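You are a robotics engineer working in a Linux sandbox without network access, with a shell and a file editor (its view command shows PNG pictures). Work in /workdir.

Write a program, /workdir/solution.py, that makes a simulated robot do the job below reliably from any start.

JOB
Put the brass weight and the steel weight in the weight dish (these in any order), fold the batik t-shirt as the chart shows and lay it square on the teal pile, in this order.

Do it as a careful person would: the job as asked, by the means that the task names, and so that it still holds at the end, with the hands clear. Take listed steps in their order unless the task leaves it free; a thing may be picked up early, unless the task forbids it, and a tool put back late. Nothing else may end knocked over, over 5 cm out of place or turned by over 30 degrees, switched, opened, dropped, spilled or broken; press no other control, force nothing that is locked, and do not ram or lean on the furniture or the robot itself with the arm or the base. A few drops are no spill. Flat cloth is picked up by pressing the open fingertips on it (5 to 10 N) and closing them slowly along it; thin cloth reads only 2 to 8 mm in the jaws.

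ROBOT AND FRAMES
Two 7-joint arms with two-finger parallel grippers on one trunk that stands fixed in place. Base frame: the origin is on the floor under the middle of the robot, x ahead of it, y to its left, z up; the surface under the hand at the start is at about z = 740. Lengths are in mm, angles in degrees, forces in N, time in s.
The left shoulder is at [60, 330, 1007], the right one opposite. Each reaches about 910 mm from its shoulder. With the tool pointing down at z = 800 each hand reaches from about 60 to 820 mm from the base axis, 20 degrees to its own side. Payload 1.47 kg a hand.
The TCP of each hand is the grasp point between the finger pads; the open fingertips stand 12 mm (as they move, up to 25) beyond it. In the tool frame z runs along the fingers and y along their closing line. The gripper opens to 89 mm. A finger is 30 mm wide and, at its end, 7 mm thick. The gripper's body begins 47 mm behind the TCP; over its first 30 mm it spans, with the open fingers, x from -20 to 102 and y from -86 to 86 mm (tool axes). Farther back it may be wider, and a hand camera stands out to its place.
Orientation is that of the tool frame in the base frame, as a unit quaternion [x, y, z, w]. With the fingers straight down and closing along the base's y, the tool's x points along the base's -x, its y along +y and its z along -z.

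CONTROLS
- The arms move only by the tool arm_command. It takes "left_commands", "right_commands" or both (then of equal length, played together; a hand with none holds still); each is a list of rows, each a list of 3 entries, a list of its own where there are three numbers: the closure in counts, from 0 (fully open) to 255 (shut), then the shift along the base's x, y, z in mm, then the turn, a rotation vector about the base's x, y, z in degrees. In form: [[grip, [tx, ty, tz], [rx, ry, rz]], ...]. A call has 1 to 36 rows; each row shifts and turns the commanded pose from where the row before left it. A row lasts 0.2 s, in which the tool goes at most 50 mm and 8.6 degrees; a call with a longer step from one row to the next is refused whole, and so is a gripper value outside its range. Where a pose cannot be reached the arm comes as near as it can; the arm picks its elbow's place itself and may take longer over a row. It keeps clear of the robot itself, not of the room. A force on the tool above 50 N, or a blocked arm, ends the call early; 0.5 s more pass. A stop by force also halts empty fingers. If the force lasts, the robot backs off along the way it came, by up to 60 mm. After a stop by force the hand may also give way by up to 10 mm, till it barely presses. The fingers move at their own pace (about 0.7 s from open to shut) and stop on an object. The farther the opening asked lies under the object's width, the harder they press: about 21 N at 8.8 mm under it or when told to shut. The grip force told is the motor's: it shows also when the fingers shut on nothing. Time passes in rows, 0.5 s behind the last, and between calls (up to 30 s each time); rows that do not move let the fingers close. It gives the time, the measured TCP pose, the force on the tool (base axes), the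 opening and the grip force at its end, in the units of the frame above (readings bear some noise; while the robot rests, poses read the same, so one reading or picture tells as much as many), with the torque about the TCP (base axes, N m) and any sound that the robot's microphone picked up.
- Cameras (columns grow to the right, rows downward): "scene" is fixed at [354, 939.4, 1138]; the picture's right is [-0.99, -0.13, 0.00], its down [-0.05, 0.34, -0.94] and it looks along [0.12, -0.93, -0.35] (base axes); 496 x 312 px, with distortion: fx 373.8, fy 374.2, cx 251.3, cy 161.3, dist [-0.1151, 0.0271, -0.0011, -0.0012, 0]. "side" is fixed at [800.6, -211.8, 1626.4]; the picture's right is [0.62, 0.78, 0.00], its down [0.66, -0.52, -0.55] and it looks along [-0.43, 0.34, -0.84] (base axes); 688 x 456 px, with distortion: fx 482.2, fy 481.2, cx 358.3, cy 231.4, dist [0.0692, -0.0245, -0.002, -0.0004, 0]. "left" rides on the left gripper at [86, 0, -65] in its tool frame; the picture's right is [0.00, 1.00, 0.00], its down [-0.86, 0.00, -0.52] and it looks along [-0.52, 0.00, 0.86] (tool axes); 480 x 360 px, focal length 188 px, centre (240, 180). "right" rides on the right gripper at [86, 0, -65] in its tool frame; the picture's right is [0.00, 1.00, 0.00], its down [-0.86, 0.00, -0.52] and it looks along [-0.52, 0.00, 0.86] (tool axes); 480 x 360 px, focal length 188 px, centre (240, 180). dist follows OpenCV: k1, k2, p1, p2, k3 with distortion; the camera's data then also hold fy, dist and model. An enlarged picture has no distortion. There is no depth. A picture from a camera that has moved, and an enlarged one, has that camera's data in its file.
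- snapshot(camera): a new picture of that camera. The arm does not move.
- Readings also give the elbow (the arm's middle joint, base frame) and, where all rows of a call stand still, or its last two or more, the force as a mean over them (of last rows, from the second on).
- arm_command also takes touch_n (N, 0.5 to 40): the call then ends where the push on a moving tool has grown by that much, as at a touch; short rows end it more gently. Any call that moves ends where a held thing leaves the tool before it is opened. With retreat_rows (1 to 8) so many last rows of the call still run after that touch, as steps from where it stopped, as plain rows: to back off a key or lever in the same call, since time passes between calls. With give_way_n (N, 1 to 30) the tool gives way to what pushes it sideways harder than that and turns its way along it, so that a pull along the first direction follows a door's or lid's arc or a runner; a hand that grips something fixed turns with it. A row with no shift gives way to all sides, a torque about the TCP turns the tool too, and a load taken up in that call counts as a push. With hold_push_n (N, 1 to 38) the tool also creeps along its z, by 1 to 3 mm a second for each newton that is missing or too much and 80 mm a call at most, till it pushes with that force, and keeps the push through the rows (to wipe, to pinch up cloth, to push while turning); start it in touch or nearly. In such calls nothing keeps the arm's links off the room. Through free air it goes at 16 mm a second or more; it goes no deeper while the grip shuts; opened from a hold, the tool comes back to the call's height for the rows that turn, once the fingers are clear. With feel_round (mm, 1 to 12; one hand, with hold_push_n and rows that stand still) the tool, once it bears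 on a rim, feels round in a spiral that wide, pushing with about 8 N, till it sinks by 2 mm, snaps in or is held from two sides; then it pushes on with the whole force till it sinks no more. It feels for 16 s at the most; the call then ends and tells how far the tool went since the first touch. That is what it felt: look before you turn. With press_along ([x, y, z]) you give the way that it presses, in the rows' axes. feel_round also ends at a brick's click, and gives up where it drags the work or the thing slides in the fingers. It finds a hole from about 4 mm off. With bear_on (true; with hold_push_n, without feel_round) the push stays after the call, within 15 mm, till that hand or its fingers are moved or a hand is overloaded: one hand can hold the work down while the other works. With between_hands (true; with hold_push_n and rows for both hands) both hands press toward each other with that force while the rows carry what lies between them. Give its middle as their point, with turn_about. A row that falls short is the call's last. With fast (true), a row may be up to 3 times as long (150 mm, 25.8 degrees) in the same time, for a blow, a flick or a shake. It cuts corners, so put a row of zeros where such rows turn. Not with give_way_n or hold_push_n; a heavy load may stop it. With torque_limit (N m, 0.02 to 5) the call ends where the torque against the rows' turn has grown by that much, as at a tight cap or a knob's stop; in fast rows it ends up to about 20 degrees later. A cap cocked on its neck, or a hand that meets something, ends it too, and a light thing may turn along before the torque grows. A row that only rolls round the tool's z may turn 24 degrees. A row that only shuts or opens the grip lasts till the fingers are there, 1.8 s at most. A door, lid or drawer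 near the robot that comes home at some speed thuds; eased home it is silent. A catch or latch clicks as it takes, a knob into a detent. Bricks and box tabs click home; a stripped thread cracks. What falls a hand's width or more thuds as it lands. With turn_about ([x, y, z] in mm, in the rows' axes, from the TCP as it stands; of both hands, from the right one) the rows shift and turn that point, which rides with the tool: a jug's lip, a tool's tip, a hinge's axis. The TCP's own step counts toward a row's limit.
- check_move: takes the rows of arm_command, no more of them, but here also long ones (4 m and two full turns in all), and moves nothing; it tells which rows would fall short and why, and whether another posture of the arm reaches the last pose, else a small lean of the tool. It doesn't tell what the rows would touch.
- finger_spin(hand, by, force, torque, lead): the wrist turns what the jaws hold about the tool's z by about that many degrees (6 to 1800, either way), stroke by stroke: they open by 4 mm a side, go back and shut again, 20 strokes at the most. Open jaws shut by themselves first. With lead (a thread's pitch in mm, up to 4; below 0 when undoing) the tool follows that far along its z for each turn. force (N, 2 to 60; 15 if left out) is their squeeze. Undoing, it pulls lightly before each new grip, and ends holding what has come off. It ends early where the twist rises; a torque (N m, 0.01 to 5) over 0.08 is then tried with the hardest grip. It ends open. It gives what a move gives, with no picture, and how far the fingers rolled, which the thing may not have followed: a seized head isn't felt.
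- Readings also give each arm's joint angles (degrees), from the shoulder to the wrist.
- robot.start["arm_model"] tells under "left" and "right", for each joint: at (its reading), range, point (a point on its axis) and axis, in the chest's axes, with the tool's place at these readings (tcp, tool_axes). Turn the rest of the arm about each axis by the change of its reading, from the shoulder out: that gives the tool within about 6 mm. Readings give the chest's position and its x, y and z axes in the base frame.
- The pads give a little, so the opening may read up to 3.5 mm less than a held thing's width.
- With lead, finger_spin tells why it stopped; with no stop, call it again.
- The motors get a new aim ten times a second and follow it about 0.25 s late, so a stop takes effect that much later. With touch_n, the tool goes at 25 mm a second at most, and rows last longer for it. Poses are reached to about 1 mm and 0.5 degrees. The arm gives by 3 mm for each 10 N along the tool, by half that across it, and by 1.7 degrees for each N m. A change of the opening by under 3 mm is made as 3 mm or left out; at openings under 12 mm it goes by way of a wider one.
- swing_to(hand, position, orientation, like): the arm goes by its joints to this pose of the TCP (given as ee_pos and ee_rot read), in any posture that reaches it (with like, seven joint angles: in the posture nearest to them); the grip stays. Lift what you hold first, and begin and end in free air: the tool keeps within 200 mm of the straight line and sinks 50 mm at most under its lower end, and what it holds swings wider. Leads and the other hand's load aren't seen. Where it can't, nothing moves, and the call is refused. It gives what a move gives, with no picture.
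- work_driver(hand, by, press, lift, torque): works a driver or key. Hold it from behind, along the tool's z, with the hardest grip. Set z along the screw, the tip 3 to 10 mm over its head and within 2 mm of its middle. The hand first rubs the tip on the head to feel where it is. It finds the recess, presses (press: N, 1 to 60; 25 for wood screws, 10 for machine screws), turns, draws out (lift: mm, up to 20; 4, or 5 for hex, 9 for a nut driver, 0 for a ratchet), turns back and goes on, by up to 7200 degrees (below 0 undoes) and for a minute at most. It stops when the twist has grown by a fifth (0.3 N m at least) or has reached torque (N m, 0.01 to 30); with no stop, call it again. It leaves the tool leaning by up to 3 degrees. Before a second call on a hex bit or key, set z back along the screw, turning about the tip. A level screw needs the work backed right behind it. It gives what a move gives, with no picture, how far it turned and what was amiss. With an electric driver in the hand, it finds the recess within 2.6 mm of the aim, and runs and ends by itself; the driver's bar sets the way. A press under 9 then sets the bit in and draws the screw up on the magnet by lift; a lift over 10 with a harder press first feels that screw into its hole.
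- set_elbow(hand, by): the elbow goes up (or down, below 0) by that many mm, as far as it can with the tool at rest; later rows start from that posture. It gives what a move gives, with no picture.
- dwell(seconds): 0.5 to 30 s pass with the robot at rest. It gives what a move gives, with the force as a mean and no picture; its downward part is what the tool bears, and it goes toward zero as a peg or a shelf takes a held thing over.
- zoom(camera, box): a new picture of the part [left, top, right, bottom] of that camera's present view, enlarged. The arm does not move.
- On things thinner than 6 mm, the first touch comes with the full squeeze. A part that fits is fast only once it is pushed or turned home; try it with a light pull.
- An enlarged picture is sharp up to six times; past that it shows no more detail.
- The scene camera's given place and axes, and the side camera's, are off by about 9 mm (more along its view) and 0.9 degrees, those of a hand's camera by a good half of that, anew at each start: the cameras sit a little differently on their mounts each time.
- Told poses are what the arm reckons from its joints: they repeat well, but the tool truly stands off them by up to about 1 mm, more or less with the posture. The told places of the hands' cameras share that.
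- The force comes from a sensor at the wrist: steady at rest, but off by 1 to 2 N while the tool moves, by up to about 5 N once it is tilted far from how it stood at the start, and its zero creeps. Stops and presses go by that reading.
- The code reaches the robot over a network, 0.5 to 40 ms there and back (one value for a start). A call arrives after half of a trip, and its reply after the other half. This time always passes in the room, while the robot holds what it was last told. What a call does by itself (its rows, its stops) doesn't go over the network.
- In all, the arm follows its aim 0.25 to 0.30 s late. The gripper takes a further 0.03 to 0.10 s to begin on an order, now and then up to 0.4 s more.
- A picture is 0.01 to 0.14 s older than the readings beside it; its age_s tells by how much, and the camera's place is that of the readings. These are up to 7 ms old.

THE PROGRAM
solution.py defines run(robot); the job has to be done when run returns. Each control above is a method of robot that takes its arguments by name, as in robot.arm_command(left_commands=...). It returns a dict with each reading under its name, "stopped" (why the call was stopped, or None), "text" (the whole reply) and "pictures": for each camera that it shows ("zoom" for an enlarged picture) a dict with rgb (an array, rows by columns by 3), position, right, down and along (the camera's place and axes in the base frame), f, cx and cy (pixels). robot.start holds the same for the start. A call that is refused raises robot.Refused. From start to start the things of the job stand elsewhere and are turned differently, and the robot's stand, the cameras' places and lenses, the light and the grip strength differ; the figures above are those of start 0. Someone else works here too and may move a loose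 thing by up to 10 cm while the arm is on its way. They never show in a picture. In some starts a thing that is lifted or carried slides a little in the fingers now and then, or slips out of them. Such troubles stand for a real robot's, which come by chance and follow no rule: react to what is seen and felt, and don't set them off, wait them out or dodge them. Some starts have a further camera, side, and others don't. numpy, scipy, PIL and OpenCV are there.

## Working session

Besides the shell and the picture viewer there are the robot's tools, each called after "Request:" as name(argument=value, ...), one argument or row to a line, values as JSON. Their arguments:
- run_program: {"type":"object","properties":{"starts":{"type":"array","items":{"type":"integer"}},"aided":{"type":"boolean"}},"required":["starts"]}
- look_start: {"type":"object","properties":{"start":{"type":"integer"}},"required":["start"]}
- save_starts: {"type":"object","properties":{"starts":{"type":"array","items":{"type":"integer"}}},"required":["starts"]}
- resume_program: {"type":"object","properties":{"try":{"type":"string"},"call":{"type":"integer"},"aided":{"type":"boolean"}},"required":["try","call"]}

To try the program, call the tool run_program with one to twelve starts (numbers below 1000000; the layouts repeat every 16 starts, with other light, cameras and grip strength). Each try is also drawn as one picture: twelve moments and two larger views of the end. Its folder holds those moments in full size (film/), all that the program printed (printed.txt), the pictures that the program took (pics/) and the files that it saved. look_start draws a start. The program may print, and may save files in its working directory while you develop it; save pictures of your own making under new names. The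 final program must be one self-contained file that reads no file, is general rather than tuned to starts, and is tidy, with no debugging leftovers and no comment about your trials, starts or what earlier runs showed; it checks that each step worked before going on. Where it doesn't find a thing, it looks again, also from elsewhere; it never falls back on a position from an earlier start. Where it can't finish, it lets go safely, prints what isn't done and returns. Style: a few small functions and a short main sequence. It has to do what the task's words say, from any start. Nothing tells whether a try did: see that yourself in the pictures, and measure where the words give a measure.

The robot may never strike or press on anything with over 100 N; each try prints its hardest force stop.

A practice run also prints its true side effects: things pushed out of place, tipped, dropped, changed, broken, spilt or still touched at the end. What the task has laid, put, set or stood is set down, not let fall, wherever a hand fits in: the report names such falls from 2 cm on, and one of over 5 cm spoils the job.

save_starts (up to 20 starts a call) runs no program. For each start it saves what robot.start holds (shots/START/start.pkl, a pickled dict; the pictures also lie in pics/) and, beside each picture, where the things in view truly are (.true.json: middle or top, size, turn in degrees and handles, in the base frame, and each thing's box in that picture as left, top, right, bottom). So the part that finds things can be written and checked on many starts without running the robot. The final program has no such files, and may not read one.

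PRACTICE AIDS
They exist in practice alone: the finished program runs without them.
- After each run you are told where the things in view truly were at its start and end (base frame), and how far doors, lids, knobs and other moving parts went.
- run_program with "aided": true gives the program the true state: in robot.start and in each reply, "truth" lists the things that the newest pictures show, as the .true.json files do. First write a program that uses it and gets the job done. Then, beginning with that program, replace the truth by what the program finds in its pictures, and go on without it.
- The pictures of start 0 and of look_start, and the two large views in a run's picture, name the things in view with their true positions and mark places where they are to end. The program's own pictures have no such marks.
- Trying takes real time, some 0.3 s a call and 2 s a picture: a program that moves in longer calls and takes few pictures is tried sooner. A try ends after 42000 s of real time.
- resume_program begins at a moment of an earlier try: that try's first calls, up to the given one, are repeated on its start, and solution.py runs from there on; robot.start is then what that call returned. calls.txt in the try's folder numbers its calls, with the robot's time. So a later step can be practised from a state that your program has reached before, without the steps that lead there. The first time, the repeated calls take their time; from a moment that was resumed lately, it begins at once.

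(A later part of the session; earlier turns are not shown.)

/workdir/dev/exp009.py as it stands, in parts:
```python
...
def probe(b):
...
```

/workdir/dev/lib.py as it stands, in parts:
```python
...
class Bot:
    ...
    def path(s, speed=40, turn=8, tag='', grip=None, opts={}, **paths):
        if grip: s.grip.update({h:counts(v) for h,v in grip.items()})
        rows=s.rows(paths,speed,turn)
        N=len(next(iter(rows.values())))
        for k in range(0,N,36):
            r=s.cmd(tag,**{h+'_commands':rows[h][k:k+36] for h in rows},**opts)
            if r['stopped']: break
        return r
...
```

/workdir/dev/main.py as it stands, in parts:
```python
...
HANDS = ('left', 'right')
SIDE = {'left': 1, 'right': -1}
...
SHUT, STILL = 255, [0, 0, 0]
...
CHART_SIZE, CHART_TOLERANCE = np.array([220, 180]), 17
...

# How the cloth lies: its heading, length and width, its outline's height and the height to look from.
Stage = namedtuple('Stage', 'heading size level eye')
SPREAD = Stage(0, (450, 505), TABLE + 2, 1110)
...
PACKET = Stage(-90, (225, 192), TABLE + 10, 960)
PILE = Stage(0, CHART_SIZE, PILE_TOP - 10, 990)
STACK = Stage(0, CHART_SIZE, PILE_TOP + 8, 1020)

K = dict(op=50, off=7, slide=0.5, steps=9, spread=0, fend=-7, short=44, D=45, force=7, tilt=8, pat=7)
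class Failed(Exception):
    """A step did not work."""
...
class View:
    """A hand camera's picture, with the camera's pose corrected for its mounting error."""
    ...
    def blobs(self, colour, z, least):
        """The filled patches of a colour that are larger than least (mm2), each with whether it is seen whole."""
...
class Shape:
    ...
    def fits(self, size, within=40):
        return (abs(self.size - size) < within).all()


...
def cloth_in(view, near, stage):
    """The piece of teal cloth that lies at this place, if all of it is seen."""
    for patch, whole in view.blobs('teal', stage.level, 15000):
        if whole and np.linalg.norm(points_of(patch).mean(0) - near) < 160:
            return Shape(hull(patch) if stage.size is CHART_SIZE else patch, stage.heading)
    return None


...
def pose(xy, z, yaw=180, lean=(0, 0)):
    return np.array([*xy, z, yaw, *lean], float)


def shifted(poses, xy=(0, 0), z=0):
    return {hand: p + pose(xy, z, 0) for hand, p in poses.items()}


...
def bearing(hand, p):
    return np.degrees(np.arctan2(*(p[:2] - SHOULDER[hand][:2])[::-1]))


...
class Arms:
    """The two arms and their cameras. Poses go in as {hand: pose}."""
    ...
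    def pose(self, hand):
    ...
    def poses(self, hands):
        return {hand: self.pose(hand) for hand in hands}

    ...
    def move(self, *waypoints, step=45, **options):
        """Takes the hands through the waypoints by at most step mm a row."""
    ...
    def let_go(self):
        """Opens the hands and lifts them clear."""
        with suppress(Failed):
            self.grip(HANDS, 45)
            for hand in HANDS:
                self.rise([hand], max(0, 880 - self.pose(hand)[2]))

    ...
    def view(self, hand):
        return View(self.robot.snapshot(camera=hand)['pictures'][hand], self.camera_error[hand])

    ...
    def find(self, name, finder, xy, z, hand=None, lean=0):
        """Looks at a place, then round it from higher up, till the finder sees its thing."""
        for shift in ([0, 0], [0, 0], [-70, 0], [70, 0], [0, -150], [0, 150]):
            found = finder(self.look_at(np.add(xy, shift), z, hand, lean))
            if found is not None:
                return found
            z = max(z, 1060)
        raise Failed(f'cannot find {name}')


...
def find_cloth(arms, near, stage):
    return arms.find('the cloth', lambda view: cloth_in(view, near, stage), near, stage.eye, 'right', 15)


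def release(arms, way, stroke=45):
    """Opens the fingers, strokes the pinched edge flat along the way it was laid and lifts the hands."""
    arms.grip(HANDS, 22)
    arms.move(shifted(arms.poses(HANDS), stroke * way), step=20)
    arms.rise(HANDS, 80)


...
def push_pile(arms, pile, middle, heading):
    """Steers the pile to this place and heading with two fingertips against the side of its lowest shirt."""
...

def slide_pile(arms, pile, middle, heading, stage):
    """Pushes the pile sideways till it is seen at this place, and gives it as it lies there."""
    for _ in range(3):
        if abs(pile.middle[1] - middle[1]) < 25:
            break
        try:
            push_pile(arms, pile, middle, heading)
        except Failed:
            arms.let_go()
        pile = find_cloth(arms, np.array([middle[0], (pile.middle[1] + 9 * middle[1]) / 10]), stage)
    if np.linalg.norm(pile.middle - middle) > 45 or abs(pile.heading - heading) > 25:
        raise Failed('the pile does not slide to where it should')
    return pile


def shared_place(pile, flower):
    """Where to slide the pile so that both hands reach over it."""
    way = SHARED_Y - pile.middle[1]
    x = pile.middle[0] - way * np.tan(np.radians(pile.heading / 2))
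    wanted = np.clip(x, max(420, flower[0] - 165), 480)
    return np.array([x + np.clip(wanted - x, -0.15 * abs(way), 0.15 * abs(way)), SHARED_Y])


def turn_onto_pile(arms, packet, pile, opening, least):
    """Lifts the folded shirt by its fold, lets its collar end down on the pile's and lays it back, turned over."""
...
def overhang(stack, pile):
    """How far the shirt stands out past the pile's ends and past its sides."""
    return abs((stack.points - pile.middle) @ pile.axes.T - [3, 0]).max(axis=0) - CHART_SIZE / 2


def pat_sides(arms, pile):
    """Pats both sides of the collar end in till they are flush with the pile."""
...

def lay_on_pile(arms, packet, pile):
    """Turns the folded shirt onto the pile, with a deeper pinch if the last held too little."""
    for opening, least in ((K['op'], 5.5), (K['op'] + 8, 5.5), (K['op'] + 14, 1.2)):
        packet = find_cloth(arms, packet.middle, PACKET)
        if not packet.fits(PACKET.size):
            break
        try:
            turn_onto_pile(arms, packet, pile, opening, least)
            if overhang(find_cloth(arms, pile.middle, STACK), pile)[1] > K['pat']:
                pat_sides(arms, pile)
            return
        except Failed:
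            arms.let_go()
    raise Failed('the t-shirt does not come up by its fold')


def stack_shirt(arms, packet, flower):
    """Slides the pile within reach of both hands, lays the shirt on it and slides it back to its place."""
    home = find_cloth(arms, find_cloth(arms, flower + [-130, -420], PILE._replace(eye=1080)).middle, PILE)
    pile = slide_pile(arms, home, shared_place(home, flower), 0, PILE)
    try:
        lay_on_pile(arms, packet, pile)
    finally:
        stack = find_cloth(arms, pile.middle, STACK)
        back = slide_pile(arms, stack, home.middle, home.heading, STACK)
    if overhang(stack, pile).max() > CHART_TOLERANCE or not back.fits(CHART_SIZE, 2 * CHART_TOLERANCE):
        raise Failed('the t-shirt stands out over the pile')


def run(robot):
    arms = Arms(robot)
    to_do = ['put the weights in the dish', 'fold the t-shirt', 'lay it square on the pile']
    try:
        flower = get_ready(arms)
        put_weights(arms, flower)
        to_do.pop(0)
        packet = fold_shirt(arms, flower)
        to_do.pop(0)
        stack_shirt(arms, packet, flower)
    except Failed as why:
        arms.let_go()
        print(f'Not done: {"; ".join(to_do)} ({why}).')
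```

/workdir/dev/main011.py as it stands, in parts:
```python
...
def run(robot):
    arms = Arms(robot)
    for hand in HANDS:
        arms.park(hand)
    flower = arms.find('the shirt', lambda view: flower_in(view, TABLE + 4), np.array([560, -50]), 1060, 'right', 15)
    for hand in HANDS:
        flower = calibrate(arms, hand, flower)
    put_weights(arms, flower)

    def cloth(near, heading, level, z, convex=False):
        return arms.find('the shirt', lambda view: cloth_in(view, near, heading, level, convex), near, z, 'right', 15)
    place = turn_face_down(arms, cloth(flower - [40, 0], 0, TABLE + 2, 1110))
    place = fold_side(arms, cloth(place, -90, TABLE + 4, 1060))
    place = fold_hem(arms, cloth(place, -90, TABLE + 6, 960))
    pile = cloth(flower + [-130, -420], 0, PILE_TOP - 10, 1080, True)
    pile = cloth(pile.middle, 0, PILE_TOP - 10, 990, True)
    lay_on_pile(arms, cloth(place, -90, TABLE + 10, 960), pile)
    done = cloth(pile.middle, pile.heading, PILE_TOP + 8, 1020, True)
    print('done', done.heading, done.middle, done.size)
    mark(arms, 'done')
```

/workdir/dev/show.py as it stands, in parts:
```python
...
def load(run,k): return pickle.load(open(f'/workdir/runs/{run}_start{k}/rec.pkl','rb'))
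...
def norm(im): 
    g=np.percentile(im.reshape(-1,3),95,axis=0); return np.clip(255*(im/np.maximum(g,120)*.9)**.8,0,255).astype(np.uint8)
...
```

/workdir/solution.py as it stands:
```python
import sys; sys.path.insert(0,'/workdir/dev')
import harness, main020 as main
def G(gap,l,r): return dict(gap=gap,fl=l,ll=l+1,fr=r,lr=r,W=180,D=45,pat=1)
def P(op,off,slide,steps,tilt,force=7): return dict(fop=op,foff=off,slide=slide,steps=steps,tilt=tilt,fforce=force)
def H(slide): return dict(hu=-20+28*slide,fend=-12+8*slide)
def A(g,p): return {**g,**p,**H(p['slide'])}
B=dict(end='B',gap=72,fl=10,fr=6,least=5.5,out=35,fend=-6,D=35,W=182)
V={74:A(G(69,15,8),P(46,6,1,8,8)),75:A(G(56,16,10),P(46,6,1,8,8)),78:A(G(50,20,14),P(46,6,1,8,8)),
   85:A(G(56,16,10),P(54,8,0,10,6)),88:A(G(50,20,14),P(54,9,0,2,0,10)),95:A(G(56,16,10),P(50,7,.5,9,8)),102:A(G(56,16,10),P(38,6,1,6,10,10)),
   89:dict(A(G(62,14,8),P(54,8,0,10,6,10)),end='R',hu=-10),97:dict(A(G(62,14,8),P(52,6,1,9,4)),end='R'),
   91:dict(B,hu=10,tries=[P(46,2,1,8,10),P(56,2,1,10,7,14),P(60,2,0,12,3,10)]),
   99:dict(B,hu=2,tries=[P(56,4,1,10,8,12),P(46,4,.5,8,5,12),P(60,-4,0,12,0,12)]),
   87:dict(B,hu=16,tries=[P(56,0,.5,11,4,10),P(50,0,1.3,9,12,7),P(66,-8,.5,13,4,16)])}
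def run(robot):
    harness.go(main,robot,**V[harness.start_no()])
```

```bash
cd /workdir; grep -B1 -A2 "left the tool" runs/020_start74/log.txt runs/013_start55/log.txt | cut -c1-260 | grep -v retry | head -8
python - <<'E'
s=open('dev/main.py').read()
def rep(a,b):
    global s
    assert s.count(a)==1,(s.count(a),a); s=s.replace(a,b)
rep("arms.move(shifted(arms.poses(HANDS), stroke * way), step=20)","arms.move(shifted(arms.trail[-1], stroke * way), step=20)")
rep("            z = max(z, 1060)\n","            z = np.clip(z + 50, 1060, 1110)\n")
rep("""# How the cloth lies: its heading, length and width, its outline's height and the height to look from.
Stage = namedtuple('Stage', 'heading size level eye')""","""# How the cloth lies: its heading, its length and width, its outline's height and the height to look from.
Stage = namedtuple('Stage', 'heading size level eye convex', defaults=[False])""")
rep("PILE_TOP - 10, 990)","PILE_TOP - 10, 990, True)"); rep("PILE_TOP + 8, 1020)","PILE_TOP + 8, 1020, True)")
rep("if stage.size is CHART_SIZE else","if stage.convex else")
a=s.index("def slide_pile"); b=s.index("def shared_place")
s=s[:a]+'''def slide_pile(arms, pile, middle, heading, stage):
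    """Pushes the pile sideways till it is seen level with this place, and gives it as it lies there."""
    for _ in range(4):
        way = middle[1] - pile.middle[1]
        if abs(way) < 25:
            return pile
        try:
            push_pile(arms, pile, middle, heading)
        except Failed:
            arms.let_go()
        pile = find_cloth(arms, arms.pose('right')[:2] + [0, 130 * np.sign(way)], stage)
    raise Failed('the pile does not slide')


'''+s[b:]
a=s.index("def lay_on_pile"); b=s.index("def run(")
s=s[:a]+'''def lay_on_pile(arms, packet, pile):
    """Turns the folded shirt onto the pile, with a deeper pinch if the last held too little."""
    for opening, least in ((K['op'], 5.5), (K['op'] + 8, 5.5), (K['op'] + 14, 1.2)):
        packet = find_cloth(arms, packet.middle, PACKET)
        if not packet.fits(PACKET.size):
            break
        try:
            return turn_onto_pile(arms, packet, pile, opening, least)
        except Failed:
            arms.let_go()
    raise Failed('the t-shirt does not come up by its fold')


def check_stack(arms, pile):
    """Sees that the shirt lies square on the pile with the flower up, after patting it flush if need be."""
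    stack = find_cloth(arms, pile.middle, STACK)
    if overhang(stack, pile)[1] > K['pat']:
        pat_sides(arms, pile)
        stack = find_cloth(arms, pile.middle, STACK)
    petals = arms.view('right').blobs('red', STACK.level + 15, 150)
    if sum(patch.sum() for patch, _ in petals) < 2000 or overhang(stack, pile).max() > CHART_TOLERANCE:
        raise Failed('the t-shirt does not lie square on the pile, flower up')


def stack_shirt(arms, packet, flower):
    """Slides the pile within reach of both hands, lays the shirt on it and slides it back to its place."""
    home = find_cloth(arms, find_cloth(arms, flower + [-130, -420], PILE._replace(eye=1080)).middle, PILE)
    pile = slide_pile(arms, home, shared_place(home, flower), 0, PILE)
    try:
        lay_on_pile(arms, packet, pile)
        check_stack(arms, pile)
    finally:
        stack = slide_pile(arms, find_cloth(arms, pile.middle, STACK), home.middle, home.heading, STACK)
    if np.linalg.norm(stack.middle - home.middle) > 45 or abs(stack.heading - home.heading) > 25:
        raise Failed('the pile is not back in its place')


'''+s[b:]
open('dev/main.py','w').write(s)
E
cat > dev/probe.py <<'E'
# ---- development instrumentation (appended by build.py for aided experiments only)
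def _instrument(robot, V):
    import sys, time, pickle, re, os, traceback
    G = globals(); np.set_printoptions(precision=1, suppress=True, linewidth=220)
    no = int(re.findall(r'start(\d+)', os.getcwd())[-1]); K.update(V.get(no, {}))
    sys.stdout = open('log.txt', 'a', buffering=1); print(K)
    t0 = time.time(); rec = []; last = {}
    def save(): pickle.dump(rec, open('rec.pkl', 'wb'))
    skip = ('run', '_run', 'command', 'move', '<lambda>', 'fold', 'fold_shirt', 'stack_shirt', 'find_cloth', '__enter__', '__exit__', 'find', 'look_at', 'look', 'view', 'get_ready')
    def caller(): return '/'.join(f.name for f in traceback.extract_stack() if f.filename == _instrument.__code__.co_filename and f.name not in skip and f.name[0] != '_')
    def note(a):
        r = a.state; ex = [k[:5] + ' ' + str(r[k])[:150] for k in r if 'out of reach' in k]
        print(f"[{caller()}] t={r['time']:.0f} real={time.time()-t0:.0f} {(r.get('stopped') or '')[:90]}", *[f"| {h[0]} {a.pose(h)} Fz{r[h+'_force'][2]} o={r[h+'_opening']}" for h in HANDS], *['SHORT ' + e for e in ex])
    def _mark(a, name, hands=HANDS):
        tag = caller() + ':' + name
        for h in hands: rec.append(dict(tag=tag, kind='hand', hand=h, pic=robot.snapshot(camera=h)['pictures'][h], err=a.camera_error[h].copy()))
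        if name != 'pinch':
            p = a.pose('right')[:3].copy()
            if name == 'done': p[2] = 800; p[0] -= 40
            elif name != 'release': p[2] = (p[2] + 740) / 2
            pic = robot.start['pictures']['scene']; q = p - pic['position']; d = q @ pic['along']
            u, v = pic['cx'] + pic['f'] * (q @ pic['right']) / d, pic['cy'] + pic['f'] * (q @ pic['down']) / d
            s = pic['f'] * (330 if 'face' in tag else 230) / np.linalg.norm(q); H, W = pic['rgb'].shape[:2]
            try:
                r = robot.zoom(camera='scene', box=[int(max(0, u - s)), int(max(0, v - s * .7)), int(min(W, u + s)), int(min(H, v + s * .7))])
                rec.append(dict(tag=tag, kind='scene', pic=r['pictures']['zoom'], truth=r.get('truth')))
            except Exception as e: print('zoom', e)
        save()
    cmd, sw, vw = Arms.command, Arms.swing, Arms.view
    def _command(a, rows, **o):
        try: cmd(a, rows, **o)
        finally: note(a)
        if 'hold_push_n' in o: _mark(a, 'pinch')
        elif caller().endswith('turn_onto_pile') and a.closure['right'] == SHUT and a.pose('right')[2] > 830: _mark(a, 'air', ())
    def _swing(a, h, p): sw(a, h, p); note(a)
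    def _view(a, h):
        v = vw(a, h); rec.append(dict(tag=caller(), kind='look', hand=h, pic=v.picture, err=a.camera_error[h].copy(), t=a.state['time'], truth=last.get('truth'))); save()
        return v
    Arms.command, Arms.swing, Arms.view = _command, _swing, _view
    def wrap(name, pre=None, post=None):
        f = G[name]
        def _w(*a, **k):
            if pre: pre(*a)
            r = f(*a, **k)
            if post: post(r, *a)
            return r
        G[name] = _w
    wrap('release', pre=lambda a, *_: _mark(a, 'release'))
    wrap('check_stack', pre=lambda a, *_: _mark(a, 'done', ()))
    wrap('find_cloth', post=lambda r, a, near, st: print('cloth', st.heading, st.size, '->', r.heading, r.middle, r.size))
    wrap('find_collar', post=lambda r, a, st, e: print('collar', e, r - e))
    wrap('overhang', post=lambda r, *a: print('overhang', r))
    wrap('loose_weights', post=lambda r, *a: print('loose', r))
    init = Failed.__init__
    Failed.__init__ = lambda e, *a: (print('FAILED', caller(), *a), init(e, *a))[1]
    class R:
        def __getattr__(s, n): return getattr(robot, n)
        def snapshot(s, camera):
            r = robot.snapshot(camera=camera); last['truth'] = r.pop('truth', None); return r
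    return R()


_run = run


def run(robot):
    import sys, traceback
    R = _instrument(robot, VARIANTS)
    try: _run(R)
    except Exception: traceback.print_exc(file=sys.stdout); print('CRASH', file=sys.__stdout__)
E
cat > dev/build.py <<'E'
"""python dev/build.py RUN [variants-file]: solution.py = main.py (+ probe.py with the variants)."""
import sys, shutil
run=sys.argv[1]; s=open('/workdir/dev/main.py').read(); shutil.copy('/workdir/dev/main.py',f'/workdir/dev/main{run}.py')
if len(sys.argv)>2: s+='\n\n'+open(sys.argv[2]).read()+'\n'+open('/workdir/dev/probe.py').read()
open('/workdir/solution.py','w').write(s)
E
cat > dev/fake.py <<'E'
"""Runs solution.py against a stand-in robot that replays recorded views (logic test only)."""
import sys,os,pickle,importlib.util,numpy as np,cv2
from scipy.spatial.transform import Rotation as Ro
sys.path.insert(0,'/workdir/dev')
spec=importlib.util.spec_from_file_location('sol','/workdir/solution.py'); M=importlib.util.module_from_spec(spec); spec.loader.exec_module(M)
REC=pickle.load(open('/workdir/runs/020_start95/rec.pkl','rb')); L=[r for r in REC if r['kind']=='look']
def after(tag,n=0):
    i=[j for j,r in enumerate(REC) if tag in r['tag']][-1]; return [r for r in REC[i+1:] if r['kind']=='look'][n]
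class Fake:
    class Refused(Exception): pass
    def __init__(s,fail=()):
        s.start=pickle.load(open('/workdir/shots/15/start.pkl','rb')); s.st={k:v for k,v in s.start.items() if k!='pictures'}; s.n=0; s.pinches=0; s.fail=list(fail); s.queue=None; s.yaw={}
    def set(s,h,p,R):
        s.st[h+'_ee_pos']=np.array(p); s.st[h+'_ee_rot']=R.as_quat()
    def wind(s,h,yaw):
        b=M.bearing(h,s.st[h+'_ee_pos']); s.st[h+'_joint angles']=[0]*6+[(yaw-b-180)*M.SIDE[h]]; s.yaw[h]=yaw
    def swing_to(s,hand,position,orientation,like):
        s.set(hand,position,Ro.from_quat(orientation)); s.st[hand+'_joint angles']=like; s.yaw[hand]=M.bearing(hand,np.array(position))+180+M.SIDE[hand]*like[6]; s.st['stopped']=None; return dict(s.st)
    def arm_command(s,left_commands=None,right_commands=None,**o):
        s.st['stopped']=None; s.st['time']+=1
        for h,rows in (('left',left_commands),('right',right_commands)):
            if not rows: continue
            assert 1<=len(rows)<=36
            for g,t,r in rows:
                assert np.linalg.norm(t)<=50 and np.linalg.norm(r)<=8.6 and 0<=g<=255,(g,t,r)
                s.set(h,s.st[h+'_ee_pos']+np.array(t),Ro.from_rotvec(r,degrees=True)*Ro.from_quat(s.st[h+'_ee_rot'])); s.wind(h,s.yaw[h]+r[2])
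            if g<255: s.st[h+'_opening']=89*(1-g/255)
            elif 'hold_push_n' in o: s.st[h+'_opening']=8.
            elif len(rows)==1 and s.st[h+'_opening']>30: s.st[h+'_opening']=20.
        if 'hold_push_n' in o:
            s.pinches+=1
            if s.fail and s.fail[0]==s.pinches: s.fail.pop(0); s.pinches-=1; s.st['left_opening']=0.3
        return dict(s.st)
    def zoom(s,camera,box): return dict(pictures=dict(zoom=s.start['pictures']['scene']))
    def snapshot(s,camera):
        import traceback
        names=[f.name for f in traceback.extract_stack()]
        if '_mark' in names: return dict(pictures={camera:L[0]['pic']})
        if 'fold_shirt' not in names and 'stack_shirt' not in names:
            s.n+=1; return dict(pictures={camera:L[s.n-1]['pic']})
        if 'find_collar' in names:
            r=after('fold_side'); v=M.View(r['pic'],r['err']); R=Ro.from_quat(s.st[camera+'_ee_rot'])
            pic=dict(r['pic'],position=s.st[camera+'_ee_pos']+R.apply([86,0,-65]),right=R.apply([0,1,0]),down=R.apply([-.8563,0,-.5165]),along=R.apply([-.5165,0,.8563]))
            w=M.View(pic,[x['err'] for x in L if x['hand']==camera][-1]); H=lambda V,d:V.projection@np.c_[np.eye(3)[:,:2],np.r_[d,746]-V.position]
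            pic['rgb']=cv2.warpPerspective(r['pic']['rgb'],H(w,[-12,70])@np.linalg.inv(H(v,[0,0])),(480,360),borderValue=(200,200,200)); return dict(pictures={camera:pic})
        if 'stack_shirt' in names:
            y=s.st['right_ee_pos'][1]
            r=after('fold_hem',4) if y>-150 else after('fold_hem',2) if y<-340 else after('fold_hem',3) if s.pinches<4 else after('lay_on_pile')
        else: r=[[x for x in REC[:[j for j,q in enumerate(REC) if 'turn_face' in q['tag']][0]] if x['kind']=='look'][-1],after('turn_face_down'),after('fold_side'),after('fold_hem',4)][s.pinches]
        return dict(pictures={camera:r['pic']})
os.makedirs('/tmp/fake_start300',exist_ok=True); os.chdir('/tmp/fake_start300'); open('log.txt','w')
M.run(Fake([int(a) for a in sys.argv[1:]]))
E
cat > /tmp/v.py <<'E'
_P2 = dict(op=46, off=6, slide=1, steps=8, fend=-9)
VARIANTS = {n: v for i, n in enumerate(range(300, 312)) for v in [[{}, _P2, dict(spread=3), dict(_P2, spread=3)][i % 4]]}
E
python dev/build.py 021 /tmp/v.py; time python dev/fake.py; grep -vE "^\[(calibrate|park|\]|put_weights\]|put_weights/loose|.*park\])" /tmp/fake_start300/log.txt | cut -c1-200 | tail -75
```

```text
runs/020_start74/log.txt-[put_weights/carry_weight/grip] t=115 real=341  | l [ 379.4 -149.7  755.8  180.2   -0.     0.1] Fz1.8 o=20.5 | r [ 339.8 -481.1  959.6  180.    -0.1    0.1] Fz0.0 o=88.8
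runs/020_start74/log.txt:[put_weights/carry_weight] t=116 real=367 stopped in row 5 (left hand): the held thing left the tool; the commanded pose is now the  | l [382.2 -83.6 787.6 179.9  -0.   -0.2] Fz-0.4 o=0.0 | r [ 339.9 -481.1  959.6  180.    -0.2    0.1]
runs/020_start74/log.txt-[put_weights/let_go/grip] t=119 real=373  | l [381.9 -83.9 787.6 179.9  -0.   -0.2] Fz-0.2 o=45.1 | r [ 340.3 -480.1  959.4  180.    -0.2    0.1] Fz0.0 o=45.1
runs/020_start74/log.txt-[put_weights/let_go] t=120 real=376  | l [382.3 -83.2 849.9 180.    0.1  -0.3] Fz0.1 o=45.1 | r [ 340.3 -480.1  959.4  180.    -0.2    0.1] Fz0.0 o=45.1
--
runs/013_start55/log.txt-[put_weights/carry_weight/grip] t=112 real=427  | l [ 355.8 -226.5  756.5  180.3   -0.     0.1] Fz0.1 o=20.5 | r [ 340.8 -478.9  959.8  180.     0.    -0.1] Fz0.2 o=88.9
runs/013_start55/log.txt:[put_weights/carry_weight] t=114 real=452 stopped in row 8 (left hand): the held thing left the tool; the commanded pose is now the  | l [349.4 -70.9 788.  179.8  -0.   -0.5] Fz-0.1 o=0.0 | r [ 340.8 -479.   959.8  179.9   -0.    -0.1]
runs/013_start55/log.txt-[put_weights/let_go/grip] t=116 real=458  | l [349.4 -70.4 787.8 179.8  -0.1  -0.3] Fz0.0 o=44.6 | r [ 340.6 -479.7  959.8  179.9   -0.    -0.1] Fz0.1 o=45.4
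{'op': 50, 'off': 7, 'slide': 0.5, 'steps': 9, 'spread': 0, 'fend': -7, 'short': 44, 'D': 45, 'force': 7, 'tilt': 8, 'pat': 7}
[note/caller] t=1 real=0  | l [340. 480. 960. 180.  -0.   0.] Fz0.0 o=88.8 | r [ 501.  -50. 1060.  180.   15.    0.] Fz0.0 o=89.0
[put_weights/park/note/caller] t=15 real=11  | l [340. 480. 960. 180.  -0.   0.] Fz0.0 o=89.0 | r [ 340. -480.  960.  180.   -0.    0.] Fz0.0 o=89.0
[put_weights/note/caller] t=16 real=11  | l [ 388.4  320.  1000.   180.    -0.    -0. ] Fz0.0 o=89.0 | r [ 340. -480.  960.  180.   -0.    0.] Fz0.0 o=89.0
[put_weights/note/caller] t=17 real=11  | l [367.1 350.5 880.  180.   -0.   -0. ] Fz0.0 o=89.0 | r [ 340. -480.  960.  180.   -0.    0.] Fz0.0 o=89.0
loose [array([482., 264.]), array([ 428., -195.])]
[put_weights/carry_weight/take_weight/park/note/caller] t=19 real=15  | l [340. 480. 960. 180.  -0.   0.] Fz0.0 o=89.0 | r [ 340. -480.  960.  180.   -0.    0.] Fz0.0 o=89.0
[put_weights/carry_weight/take_weight/note/caller] t=20 real=15  | l [458.1 264.  880.  180.    0.    0. ] Fz0.0 o=89.0 | r [ 340. -480.  960.  180.   -0.    0.] Fz0.0 o=89.0
[put_weights/carry_weight/take_weight/note/caller] t=21 real=16  | l [483. 266. 806. 180.  -0.  -0.] Fz0.0 o=49.90980392156863 | r [ 340. -480.  960.  180.   -0.    0.] Fz0.0 o=89.0
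[put_weights/carry_weight/take_weight/note/caller] t=22 real=16  | l [483. 266. 756. 180.  -0.  -0.] Fz0.0 o=49.90980392156863 | r [ 340. -480.  960.  180.   -0.    0.] Fz0.0 o=89.0
[put_weights/carry_weight/take_weight/grip/note/caller] t=23 real=16  | l [483. 266. 756. 180.  -0.  -0.] Fz0.0 o=20.0 | r [ 340. -480.  960.  180.   -0.    0.] Fz0.0 o=89.0
[put_weights/carry_weight/note/caller] t=24 real=16  | l [390.5 378.5 788.  180.   -0.   -0. ] Fz0.0 o=20.0 | r [ 340. -480.  960.  180.   -0.    0.] Fz0.0 o=89.0
[put_weights/carry_weight/note/caller] t=25 real=16  | l [390.5 378.5 761.  180.   -0.   -0. ] Fz0.0 o=20.0 | r [ 340. -480.  960.  180.   -0.    0.] Fz0.0 o=89.0
[put_weights/carry_weight/grip/note/caller] t=26 real=16  | l [390.5 378.5 761.  180.   -0.   -0. ] Fz0.0 o=32.109803921568634 | r [ 340. -480.  960.  180.   -0.    0.] Fz0.0 o=89.0
[put_weights/carry_weight/note/caller] t=27 real=16  | l [390.5 378.5 851.  180.   -0.   -0. ] Fz0.0 o=32.109803921568634 | r [ 340. -480.  960.  180.   -0.    0.] Fz0.0 o=89.0
[put_weights/note/caller] t=28 real=16  | l [ 388.4  320.  1000.   180.    -0.    -0. ] Fz0.0 o=89.0 | r [ 340. -480.  960.  180.   -0.    0.] Fz0.0 o=89.0
[put_weights/note/caller] t=29 real=16  | l [366.6 350.5 880.  180.   -0.   -0. ] Fz0.0 o=89.0 | r [ 340. -480.  960.  180.   -0.    0.] Fz0.0 o=89.0
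loose [array([ 429., -196.])]
[put_weights/carry_weight/take_weight/park/note/caller] t=31 real=19  | l [340. 480. 960. 180.  -0.   0.] Fz0.0 o=89.0 | r [ 340. -480.  960.  180.   -0.    0.] Fz0.0 o=89.0
[put_weights/carry_weight/take_weight/note/caller] t=32 real=19  | l [ 405.1 -196.   880.   180.    -0.    -0. ] Fz0.0 o=89.0 | r [ 340. -480.  960.  180.   -0.    0.] Fz0.0 o=89.0
[put_weights/carry_weight/take_weight/note/caller] t=33 real=20  | l [ 428. -194.  806.  180.    0.    0.] Fz0.0 o=49.90980392156863 | r [ 340. -480.  960.  180.   -0.    0.] Fz0.0 o=89.0
[put_weights/carry_weight/take_weight/note/caller] t=34 real=20  | l [ 428. -194.  756.  180.    0.    0.] Fz0.0 o=49.90980392156863 | r [ 340. -480.  960.  180.   -0.    0.] Fz0.0 o=89.0
[put_weights/carry_weight/take_weight/grip/note/caller] t=35 real=20  | l [ 428. -194.  756.  180.    0.    0.] Fz0.0 o=20.0 | r [ 340. -480.  960.  180.   -0.    0.] Fz0.0 o=89.0
[put_weights/carry_weight/note/caller] t=36 real=20  | l [390.8 322.2 788.  180.    0.    0. ] Fz0.0 o=20.0 | r [ 340. -480.  960.  180.   -0.    0.] Fz0.0 o=89.0
[put_weights/carry_weight/note/caller] t=37 real=20  | l [390.8 322.2 761.  180.    0.    0. ] Fz0.0 o=20.0 | r [ 340. -480.  960.  180.   -0.    0.] Fz0.0 o=89.0
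[put_weights/carry_weight/grip/note/caller] t=38 real=20  | l [390.8 322.2 761.  180.    0.    0. ] Fz0.0 o=32.109803921568634 | r [ 340. -480.  960.  180.   -0.    0.] Fz0.0 o=89.0
[put_weights/carry_weight/note/caller] t=39 real=20  | l [390.8 322.2 851.  180.    0.    0. ] Fz0.0 o=32.109803921568634 | r [ 340. -480.  960.  180.   -0.    0.] Fz0.0 o=89.0
[put_weights/note/caller] t=40 real=20  | l [ 388.4  320.  1000.   180.     0.     0. ] Fz0.0 o=89.0 | r [ 340. -480.  960.  180.   -0.    0.] Fz0.0 o=89.0
[put_weights/note/caller] t=41 real=20  | l [367.1 350.5 880.  180.    0.    0. ] Fz0.0 o=89.0 | r [ 340. -480.  960.  180.   -0.    0.] Fz0.0 o=89.0
[note/caller] t=42 real=22  | l [340. 480. 960. 180.  -0.   0.] Fz0.0 o=89.0 | r [ 501.   20. 1110.  180.   15.   -0.] Fz0.0 o=89.0
cloth 0 (450, 505) -> 0.0 [538.  20.] [448. 516.]
[turn_face_down/pinched/note/caller] t=42 real=22  | l [340. 480. 960. 180.  -0.   0.] Fz0.0 o=89.0 | r [742.5  50.  873.7 180.   31.    0. ] Fz0.0 o=89.0
[turn_face_down/pinched/note/caller] t=42 real=22  | l [341.5 170.  866.  180.   -0.    0. ] Fz0.0 o=89.0 | r [742.5  50.  873.7 180.   31.    0. ] Fz0.0 o=89.0
[turn_face_down/pinched/note/caller] t=43 real=22  | l [341.5 110.  746.  180.   -0.   -0. ] Fz0.0 o=32.109803921568634 | r [742.5 110.  753.7 180.   31.   -0. ] Fz0.0 o=32.109803921568634
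[turn_face_down/pinched/note/caller] t=44 real=22  | l [341.5 110.  746.  180.   -0.   -0. ] Fz0.0 o=8.0 | r [742.5 110.  753.7 180.   31.   -0. ] Fz0.0 o=8.0
[turn_face_down/note/caller] t=45 real=22  | l [ 700.5  220.5 1085.    90.     8.9   -1.5] Fz0.0 o=8.0 | r [ 700.5 -180.5 1090.1   90.    14.6  -16.6] Fz0.0 o=8.0
[turn_face_down/note/caller] t=46 real=22  | l [348.5 220.5 752.   90.   -0.   -0. ] Fz0.0 o=8.0 | r [ 348.5 -180.5  757.1   90.     0.   -20. ] Fz0.0 o=8.0
[turn_face_down/release/grip/note/caller] t=47 real=22  | l [348.5 220.5 752.   90.   -0.   -0. ] Fz0.0 o=21.988235294117647 | r [ 348.5 -180.5  757.1   90.     0.   -20. ] Fz0.0 o=21.988235294117647
[turn_face_down/release/note/caller] t=48 real=22  | l [303.5 220.5 752.   90.   -0.    0. ] Fz0.0 o=21.988235294117647 | r [ 303.5 -180.5  757.1   90.     0.   -20. ] Fz0.0 o=21.988235294117647
[turn_face_down/release/rise/note/caller] t=49 real=22  | l [303.5 220.5 832.   90.   -0.    0. ] Fz0.0 o=21.988235294117647 | r [ 303.5 -180.5  837.1   90.     0.   -20. ] Fz0.0 o=21.988235294117647
[note/caller] t=50 real=22  | l [340. 480. 960. 180.  -0.   0.] Fz0.0 o=21.988235294117647 | r [ 449.5   20.  1060.   180.    15.     0. ] Fz0.0 o=89.0
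cloth -90 (450, 342) -> -90.0 [474.  23.] [447. 346.]
[fold_side/pinched/note/caller] t=50 real=22  | l [340. 480. 960. 180.  -0.   0.] Fz0.0 o=21.988235294117647 | r [ 663. -151.  866.   90.    0.    0.] Fz0.0 o=89.0
[fold_side/pinched/note/caller] t=50 real=22  | l [574.8 275.2 866.   90.    0.    0. ] Fz0.0 o=21.988235294117647 | r [ 663. -151.  866.   90.    0.    0.] Fz0.0 o=89.0
[fold_side/pinched/note/caller] t=51 real=22  | l [574.8 215.2 746.   90.    0.   -0. ] Fz0.0 o=30.015686274509807 | r [663. -91. 746.  90.   0.  -0.] Fz0.0 o=30.015686274509807
[fold_side/pinched/note/caller] t=52 real=22  | l [574.8 215.2 746.   90.    0.   -0. ] Fz0.0 o=8.0 | r [663. -91. 746.  90.   0.  -0.] Fz0.0 o=8.0
[fold_side/note/caller] t=53 real=23  | l [479.7 215.2 753.   90.   -0.    0. ] Fz0.0 o=8.0 | r [393.4 -91.  753.   90.   -0.    0. ] Fz0.0 o=8.0
[fold_side/release/grip/note/caller] t=54 real=23  | l [479.7 215.2 753.   90.   -0.    0. ] Fz0.0 o=21.988235294117647 | r [393.4 -91.  753.   90.   -0.    0. ] Fz0.0 o=21.988235294117647
[fold_side/release/note/caller] t=55 real=23  | l [434.7 215.2 753.   90.   -0.   -0. ] Fz0.0 o=21.988235294117647 | r [348.4 -91.  753.   90.   -0.   -0. ] Fz0.0 o=21.988235294117647
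[fold_side/release/rise/note/caller] t=56 real=23  | l [434.7 215.2 833.   90.   -0.   -0. ] Fz0.0 o=21.988235294117647 | r [348.4 -91.  833.   90.   -0.   -0. ] Fz0.0 o=21.988235294117647
[note/caller] t=57 real=23  | l [340. 480. 960. 180.  -0.   0.] Fz0.0 o=21.988235294117647 | r [373.1  15.2 960.  180.   15.    0. ] Fz0.0 o=89.0
cloth -90 (450, 190) -> -89.75 [434.6  23.4] [446.9 187.4]
[fold_hem/pinched/note/caller] t=57 real=23  | l [340. 480. 960. 180.  -0.   0.] Fz0.0 o=21.988235294117647 | r [503.4 165.  870.5 180.2  -0.8   1.6] Fz0.0 o=89.0
[fold_hem/pinched/note/caller] t=57 real=23  | l [363.4 284.3 870.8   0.3   3.    0. ] Fz0.0 o=21.988235294117647 | r [503.4 165.  870.5 180.2  -0.8   1.6] Fz0.0 o=89.0
[fold_hem/pinched/note/caller] t=58 real=23  | l [363.4 224.3 750.8   0.2   3.    0. ] Fz0.0 o=41.88235294117647 | r [503.4 225.  750.5 180.2  -0.8   1.6] Fz0.0 o=41.88235294117647
[fold_hem/pinched/note/caller] t=59 real=23  | l [363.4 224.3 750.8   0.2   3.    0. ] Fz0.0 o=8.0 | r [503.4 225.  750.5 180.2  -0.8   1.6] Fz0.0 o=8.0
[fold_hem/note/caller] t=60 real=23  | l [363.7  -5.1 883.8   0.2  10.    0. ] Fz0.0 o=8.0 | r [503.7  -4.5 881.7 180.2  -2.   -0. ] Fz0.0 o=8.0
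FAILED fold_hem/find_collar/span/caller the cloth does not have the shape that it should
FAILED fold_hem/find_collar/span/caller the cloth does not have the shape that it should
collar [143.9 433.3] [0. 0.]
[fold_hem/note/caller] t=61 real=24  | l [363.7 -98.3 755.6   0.2  10.    0. ] Fz0.0 o=8.0 | r [503.7 -97.7 753.5 180.2  -2.   -0. ] Fz0.0 o=8.0
[fold_hem/release/grip/note/caller] t=62 real=24  | l [363.7 -98.3 755.6   0.2  10.    0. ] Fz0.0 o=21.988235294117647 | r [503.7 -97.7 753.5 180.2  -2.   -0. ] Fz0.0 o=21.988235294117647
[fold_hem/release/note/caller] t=63 real=24  | l [ 363.9 -143.3  755.6    0.2   10.     0. ] Fz0.0 o=21.988235294117647 | r [ 503.9 -142.7  753.5  180.2   -2.    -0. ] Fz0.0 o=21.988235294117647
[fold_hem/release/rise/note/caller] t=64 real=24  | l [ 363.9 -143.3  835.6    0.2   10.     0. ] Fz0.0 o=21.988235294117647 | r [ 503.9 -142.7  833.5  180.2   -2.    -0. ] Fz0.0 o=21.988235294117647
[note/caller] t=65 real=24  | l [340. 480. 960. 180.  -0.   0.] Fz0.0 o=21.988235294117647 | r [374.3 -32.  960.  180.   15.   -0. ] Fz0.0 o=89.0
[note/caller] t=66 real=24  | l [340. 480. 960. 180.  -0.   0.] Fz0.0 o=21.988235294117647 | r [ 374.5  -32.  1060.   180.    15.    -0. ] Fz0.0 o=89.0
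[note/caller] t=67 real=24  | l [340. 480. 960. 180.  -0.   0.] Fz0.0 o=21.988235294117647 | r [ 304.6  -32.  1110.   180.    15.    -0. ] Fz0.0 o=89.0
[note/caller] t=68 real=24  | l [340. 480. 960. 180.  -0.   0.] Fz0.0 o=21.988235294117647 | r [ 444.6  -32.  1110.   180.    15.    -0. ] Fz0.0 o=89.0
[note/caller] t=69 real=24  | l [340. 480. 960. 180.  -0.   0.] Fz0.0 o=21.988235294117647 | r [ 374.6 -182.  1110.   180.    15.    -0. ] Fz0.0 o=89.0
[note/caller] t=70 real=25  | l [340. 480. 960. 180.  -0.   0.] Fz0.0 o=21.988235294117647 | r [ 374.6  118.  1110.   180.    15.    -0. ] Fz0.0 o=89.0
FAILED caller cannot find the cloth
[let_go/grip/note/caller] t=71 real=25  | l [340. 480. 960. 180.  -0.   0.] Fz0.0 o=45.023529411764706 | r [ 374.6  118.  1110.   180.    15.    -0. ] Fz0.0 o=45.023529411764706
[let_go/rise/note/caller] t=72 real=25  | l [340. 480. 960. 180.  -0.   0.] Fz0.0 o=45.023529411764706 | r [ 374.6  118.  1110.   180.    15.    -0. ] Fz0.0 o=45.023529411764706
[let_go/rise/note/caller] t=73 real=25  | l [340. 480. 960. 180.  -0.   0.] Fz0.0 o=45.023529411764706 | r [ 374.6  118.  1110.   180.    15.    -0. ] Fz0.0 o=45.023529411764706
Not done: fold the t-shirt; lay it square on the pile (cannot find the cloth).
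real	0m26.388s
user	0m26.718s
sys	0m1.856s
```

```bash
cd /workdir; sed -i 's/\bnote(/_note(/g; s/\bcaller()/_caller()/g' dev/probe.py
sed -i "s/r=after('fold_hem',4) if y>-150 else after('fold_hem',2) if y<-340 else after('fold_hem',3)/r=after('fold_hem',3) if y>-150 else after('fold_hem',1) if y<-340 else after('fold_hem',2)/; s/after('fold_side'),after('fold_hem',4)/after('fold_side'),after('fold_hem',3)/" dev/fake.py
sed -i "s/; return dict(pictures={camera:pic})/; cv2.imwrite('\/tmp\/c_'+camera+'.png',pic['rgb'][:,:,::-1]); return dict(pictures={camera:pic})/" dev/fake.py
python dev/build.py 021 /tmp/v.py; python dev/fake.py; sed -n '/^collar/,$p' /tmp/fake_start300/log.txt | sed -E 's/o=([0-9]+)\.[0-9]+/o=\1/g; s/ Fz0.0//g; s/ real=[0-9]+//' | grep -vE "^\[\]|park\]" | cut -c1-170; python -c "
import cv2,numpy as np
cv2.imwrite('/tmp/c.png',np.hstack([cv2.imread('/tmp/c_left.png'),cv2.imread('/tmp/c_right.png')]))"
```

```text
collar [143.9 433.3] [0. 0.]
[fold_hem] t=61  | l [363.7 -98.3 755.6   0.2  10.    0. ] o=8 | r [503.7 -97.7 753.5 180.2  -2.   -0. ] o=8
[fold_hem/release/grip] t=62  | l [363.7 -98.3 755.6   0.2  10.    0. ] o=21 | r [503.7 -97.7 753.5 180.2  -2.   -0. ] o=21
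[fold_hem/release] t=63  | l [ 363.9 -143.3  755.6    0.2   10.     0. ] o=21 | r [ 503.9 -142.7  753.5  180.2   -2.    -0. ] o=21
[fold_hem/release/rise] t=64  | l [ 363.9 -143.3  835.6    0.2   10.     0. ] o=21 | r [ 503.9 -142.7  833.5  180.2   -2.    -0. ] o=21
cloth -90 (225, 192) -> -90.75 [430.3 -24.2] [229.5 190.9]
cloth 0 [220 180] -> 22.5 [ 547.6 -401.4] [220.7 182.6]
cloth 0 [220 180] -> 22.5 [ 547.6 -401.4] [220.7 182.6]
[slide_pile/push_pile] t=67  | l [340. 480. 960. 180.  -0.   0.] o=21 | r [ 598.2 -515.7  850.   112.5   -5.4   12.9] o=89
[slide_pile/push_pile] t=68  | l [340. 480. 960. 180.  -0.   0.] o=21 | r [ 598.2 -515.7  737.   112.5   -5.4   12.9] o=89
[slide_pile/push_pile] t=69  | l [340. 480. 960. 180.  -0.   0.] o=21 | r [ 508.3 -380.   737.    90.     0.    14. ] o=89
[slide_pile/push_pile] t=70  | l [340. 480. 960. 180.  -0.   0.] o=21 | r [ 508.3 -410.   740.    90.     0.    14. ] o=89
[slide_pile/push_pile] t=71  | l [340. 480. 960. 180.  -0.   0.] o=21 | r [ 508.3 -410.   870.    90.     0.    14. ] o=89
[slide_pile] t=72  | l [340. 480. 960. 180.  -0.   0.] o=21 | r [ 449.2 -280.   990.   180.    15.    -0. ] o=89
cloth 0 [220 180] -> 3.5 [ 502.9 -276.9] [220.3 182.1]
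[lay_on_pile] t=73  | l [340. 480. 960. 180.  -0.   0.] o=21 | r [371.2 -24.2 960.  180.   15.   -0. ] o=89
cloth -90 (225, 192) -> -90.75 [430.3 -24.2] [229.5 190.9]
[lay_on_pile/turn_onto_pile/pinched] t=73  | l [340. 480. 960. 180.  -0.   0.] o=21 | r [487.6   5.1 888.6 179.2 -10.1  -7.9] o=89
[lay_on_pile/turn_onto_pile/pinched] t=73  | l [375.6 126.6 890.1 179.2  15.9  -8.2] o=21 | r [487.6   5.1 888.6 179.2 -10.1  -7.9] o=89
[lay_on_pile/turn_onto_pile/pinched] t=74  | l [375.6  66.6 770.1 179.2  15.9  -8.2] o=49 | r [487.6  65.1 768.6 179.2 -10.1  -7.9] o=49
[lay_on_pile/turn_onto_pile/pinched] t=75  | l [375.5  56.1 770.1 179.2  15.9  -8.2] o=8 | r [487.5  54.6 768.6 179.2 -10.1  -7.9] o=8
[lay_on_pile/turn_onto_pile] t=76  | l [374.2 -38.4 994.1 179.2  16.   -0.2] o=8 | r [486.2 -39.9 992.6 179.2 -10.    0.1] o=8
[lay_on_pile/turn_onto_pile] t=77  | l [ 666.4 -210.8  945.1   93.5   13.7  -28.3] o=8 | r [ 673.2 -322.6  943.4   93.5   -0.6   10. ] o=8
[lay_on_pile/turn_onto_pile] t=78  | l [ 498.4 -221.1  875.1   93.5    1.   -17. ] o=8 | r [ 505.3 -332.9  873.4   93.5   -0.6   10. ] o=8
[lay_on_pile/turn_onto_pile] t=79  | l [ 426.8 -225.5  802.4   93.5    1.   -17. ] o=8 | r [ 433.6 -337.3  800.6   93.5   -0.6   10. ] o=8
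[lay_on_pile/turn_onto_pile/release/grip] t=80  | l [ 426.8 -225.5  802.4   93.5    1.   -17. ] o=21 | r [ 433.6 -337.3  800.6   93.5   -0.6   10. ] o=21
[lay_on_pile/turn_onto_pile/release] t=81  | l [ 379.9 -228.3  802.4   93.5    1.   -17. ] o=21 | r [ 386.7 -340.1  800.6   93.5   -0.6   10. ] o=21
[lay_on_pile/turn_onto_pile/release/rise] t=82  | l [ 379.9 -228.3  882.4   93.5    1.   -17. ] o=21 | r [ 386.7 -340.1  880.6   93.5   -0.6   10. ] o=21
[check_stack] t=83  | l [340. 480. 960. 180.  -0.   0.] o=21 | r [ 443.9 -276.9 1020.   180.    15.    -0. ] o=89
cloth 0 [220 180] -> 1.75 [ 496.7 -272.8] [230.6 195.3]
overhang [14.1 11.2]
[check_stack/pat_sides] t=83  | l [340. 480. 960. 180.  -0.   0.] o=21 | r [ 573.9 -420.9  892.    93.5   -0.     0. ] o=89
[check_stack/pat_sides] t=83  | l [ 555.8 -125.4  892.    93.5   -0.     0. ] o=21 | r [ 573.9 -420.9  892.    93.5   -0.     0. ] o=89
[check_stack/pat_sides] t=84  | l [ 555.8 -125.4  768.    93.5   -0.    -0. ] o=49 | r [ 573.9 -420.9  768.    93.5   -0.    -0. ] o=49
[check_stack/pat_sides] t=85  | l [ 555.8 -125.4  768.    93.5   -0.     0. ] o=49 | r [ 573.9 -420.9  768.    93.5   -0.     0. ] o=49
[check_stack/pat_sides] t=86  | l [ 555.8 -125.4  892.    93.5   -0.     0. ] o=49 | r [ 573.9 -420.9  892.    93.5   -0.     0. ] o=49
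[check_stack] t=87  | l [340. 480. 960. 180.  -0.   0.] o=49 | r [ 443.9 -276.9 1020.   180.    15.     0. ] o=89
cloth 0 [220 180] -> 1.75 [ 496.7 -272.8] [230.6 195.3]
overhang [14.1 11.2]
cloth 0 [220 180] -> 1.75 [ 496.7 -272.8] [230.6 195.3]
[slide_pile/push_pile] t=88  | l [340. 480. 960. 180.  -0.   0.] o=49 | r [ 495.9 -147.8  850.   271.8    0.6  -20. ] o=89
[slide_pile/push_pile] t=89  | l [340. 480. 960. 180.  -0.   0.] o=49 | r [ 495.9 -147.8  737.   271.8    0.6  -20. ] o=89
[slide_pile/push_pile] t=90  | l [340. 480. 960. 180.  -0.   0.] o=49 | r [ 512.1 -307.9  737.   292.5    7.7  -18.5] o=89
[slide_pile/push_pile] t=91  | l [340. 480. 960. 180.  -0.   0.] o=49 | r [ 500.7 -280.2  740.   292.5    7.7  -18.5] o=89
[slide_pile/push_pile] t=92  | l [340. 480. 960. 180.  -0.   0.] o=49 | r [ 500.7 -280.2  870.   292.5    7.7  -18.5] o=89
[slide_pile] t=93  | l [340. 480. 960. 180.  -0.   0.] o=49 | r [ 441.6 -410.2 1020.   180.    15.     0. ] o=89
cloth 0 [220 180] -> 22.5 [ 547.3 -401.4] [208.9 172.8]
```

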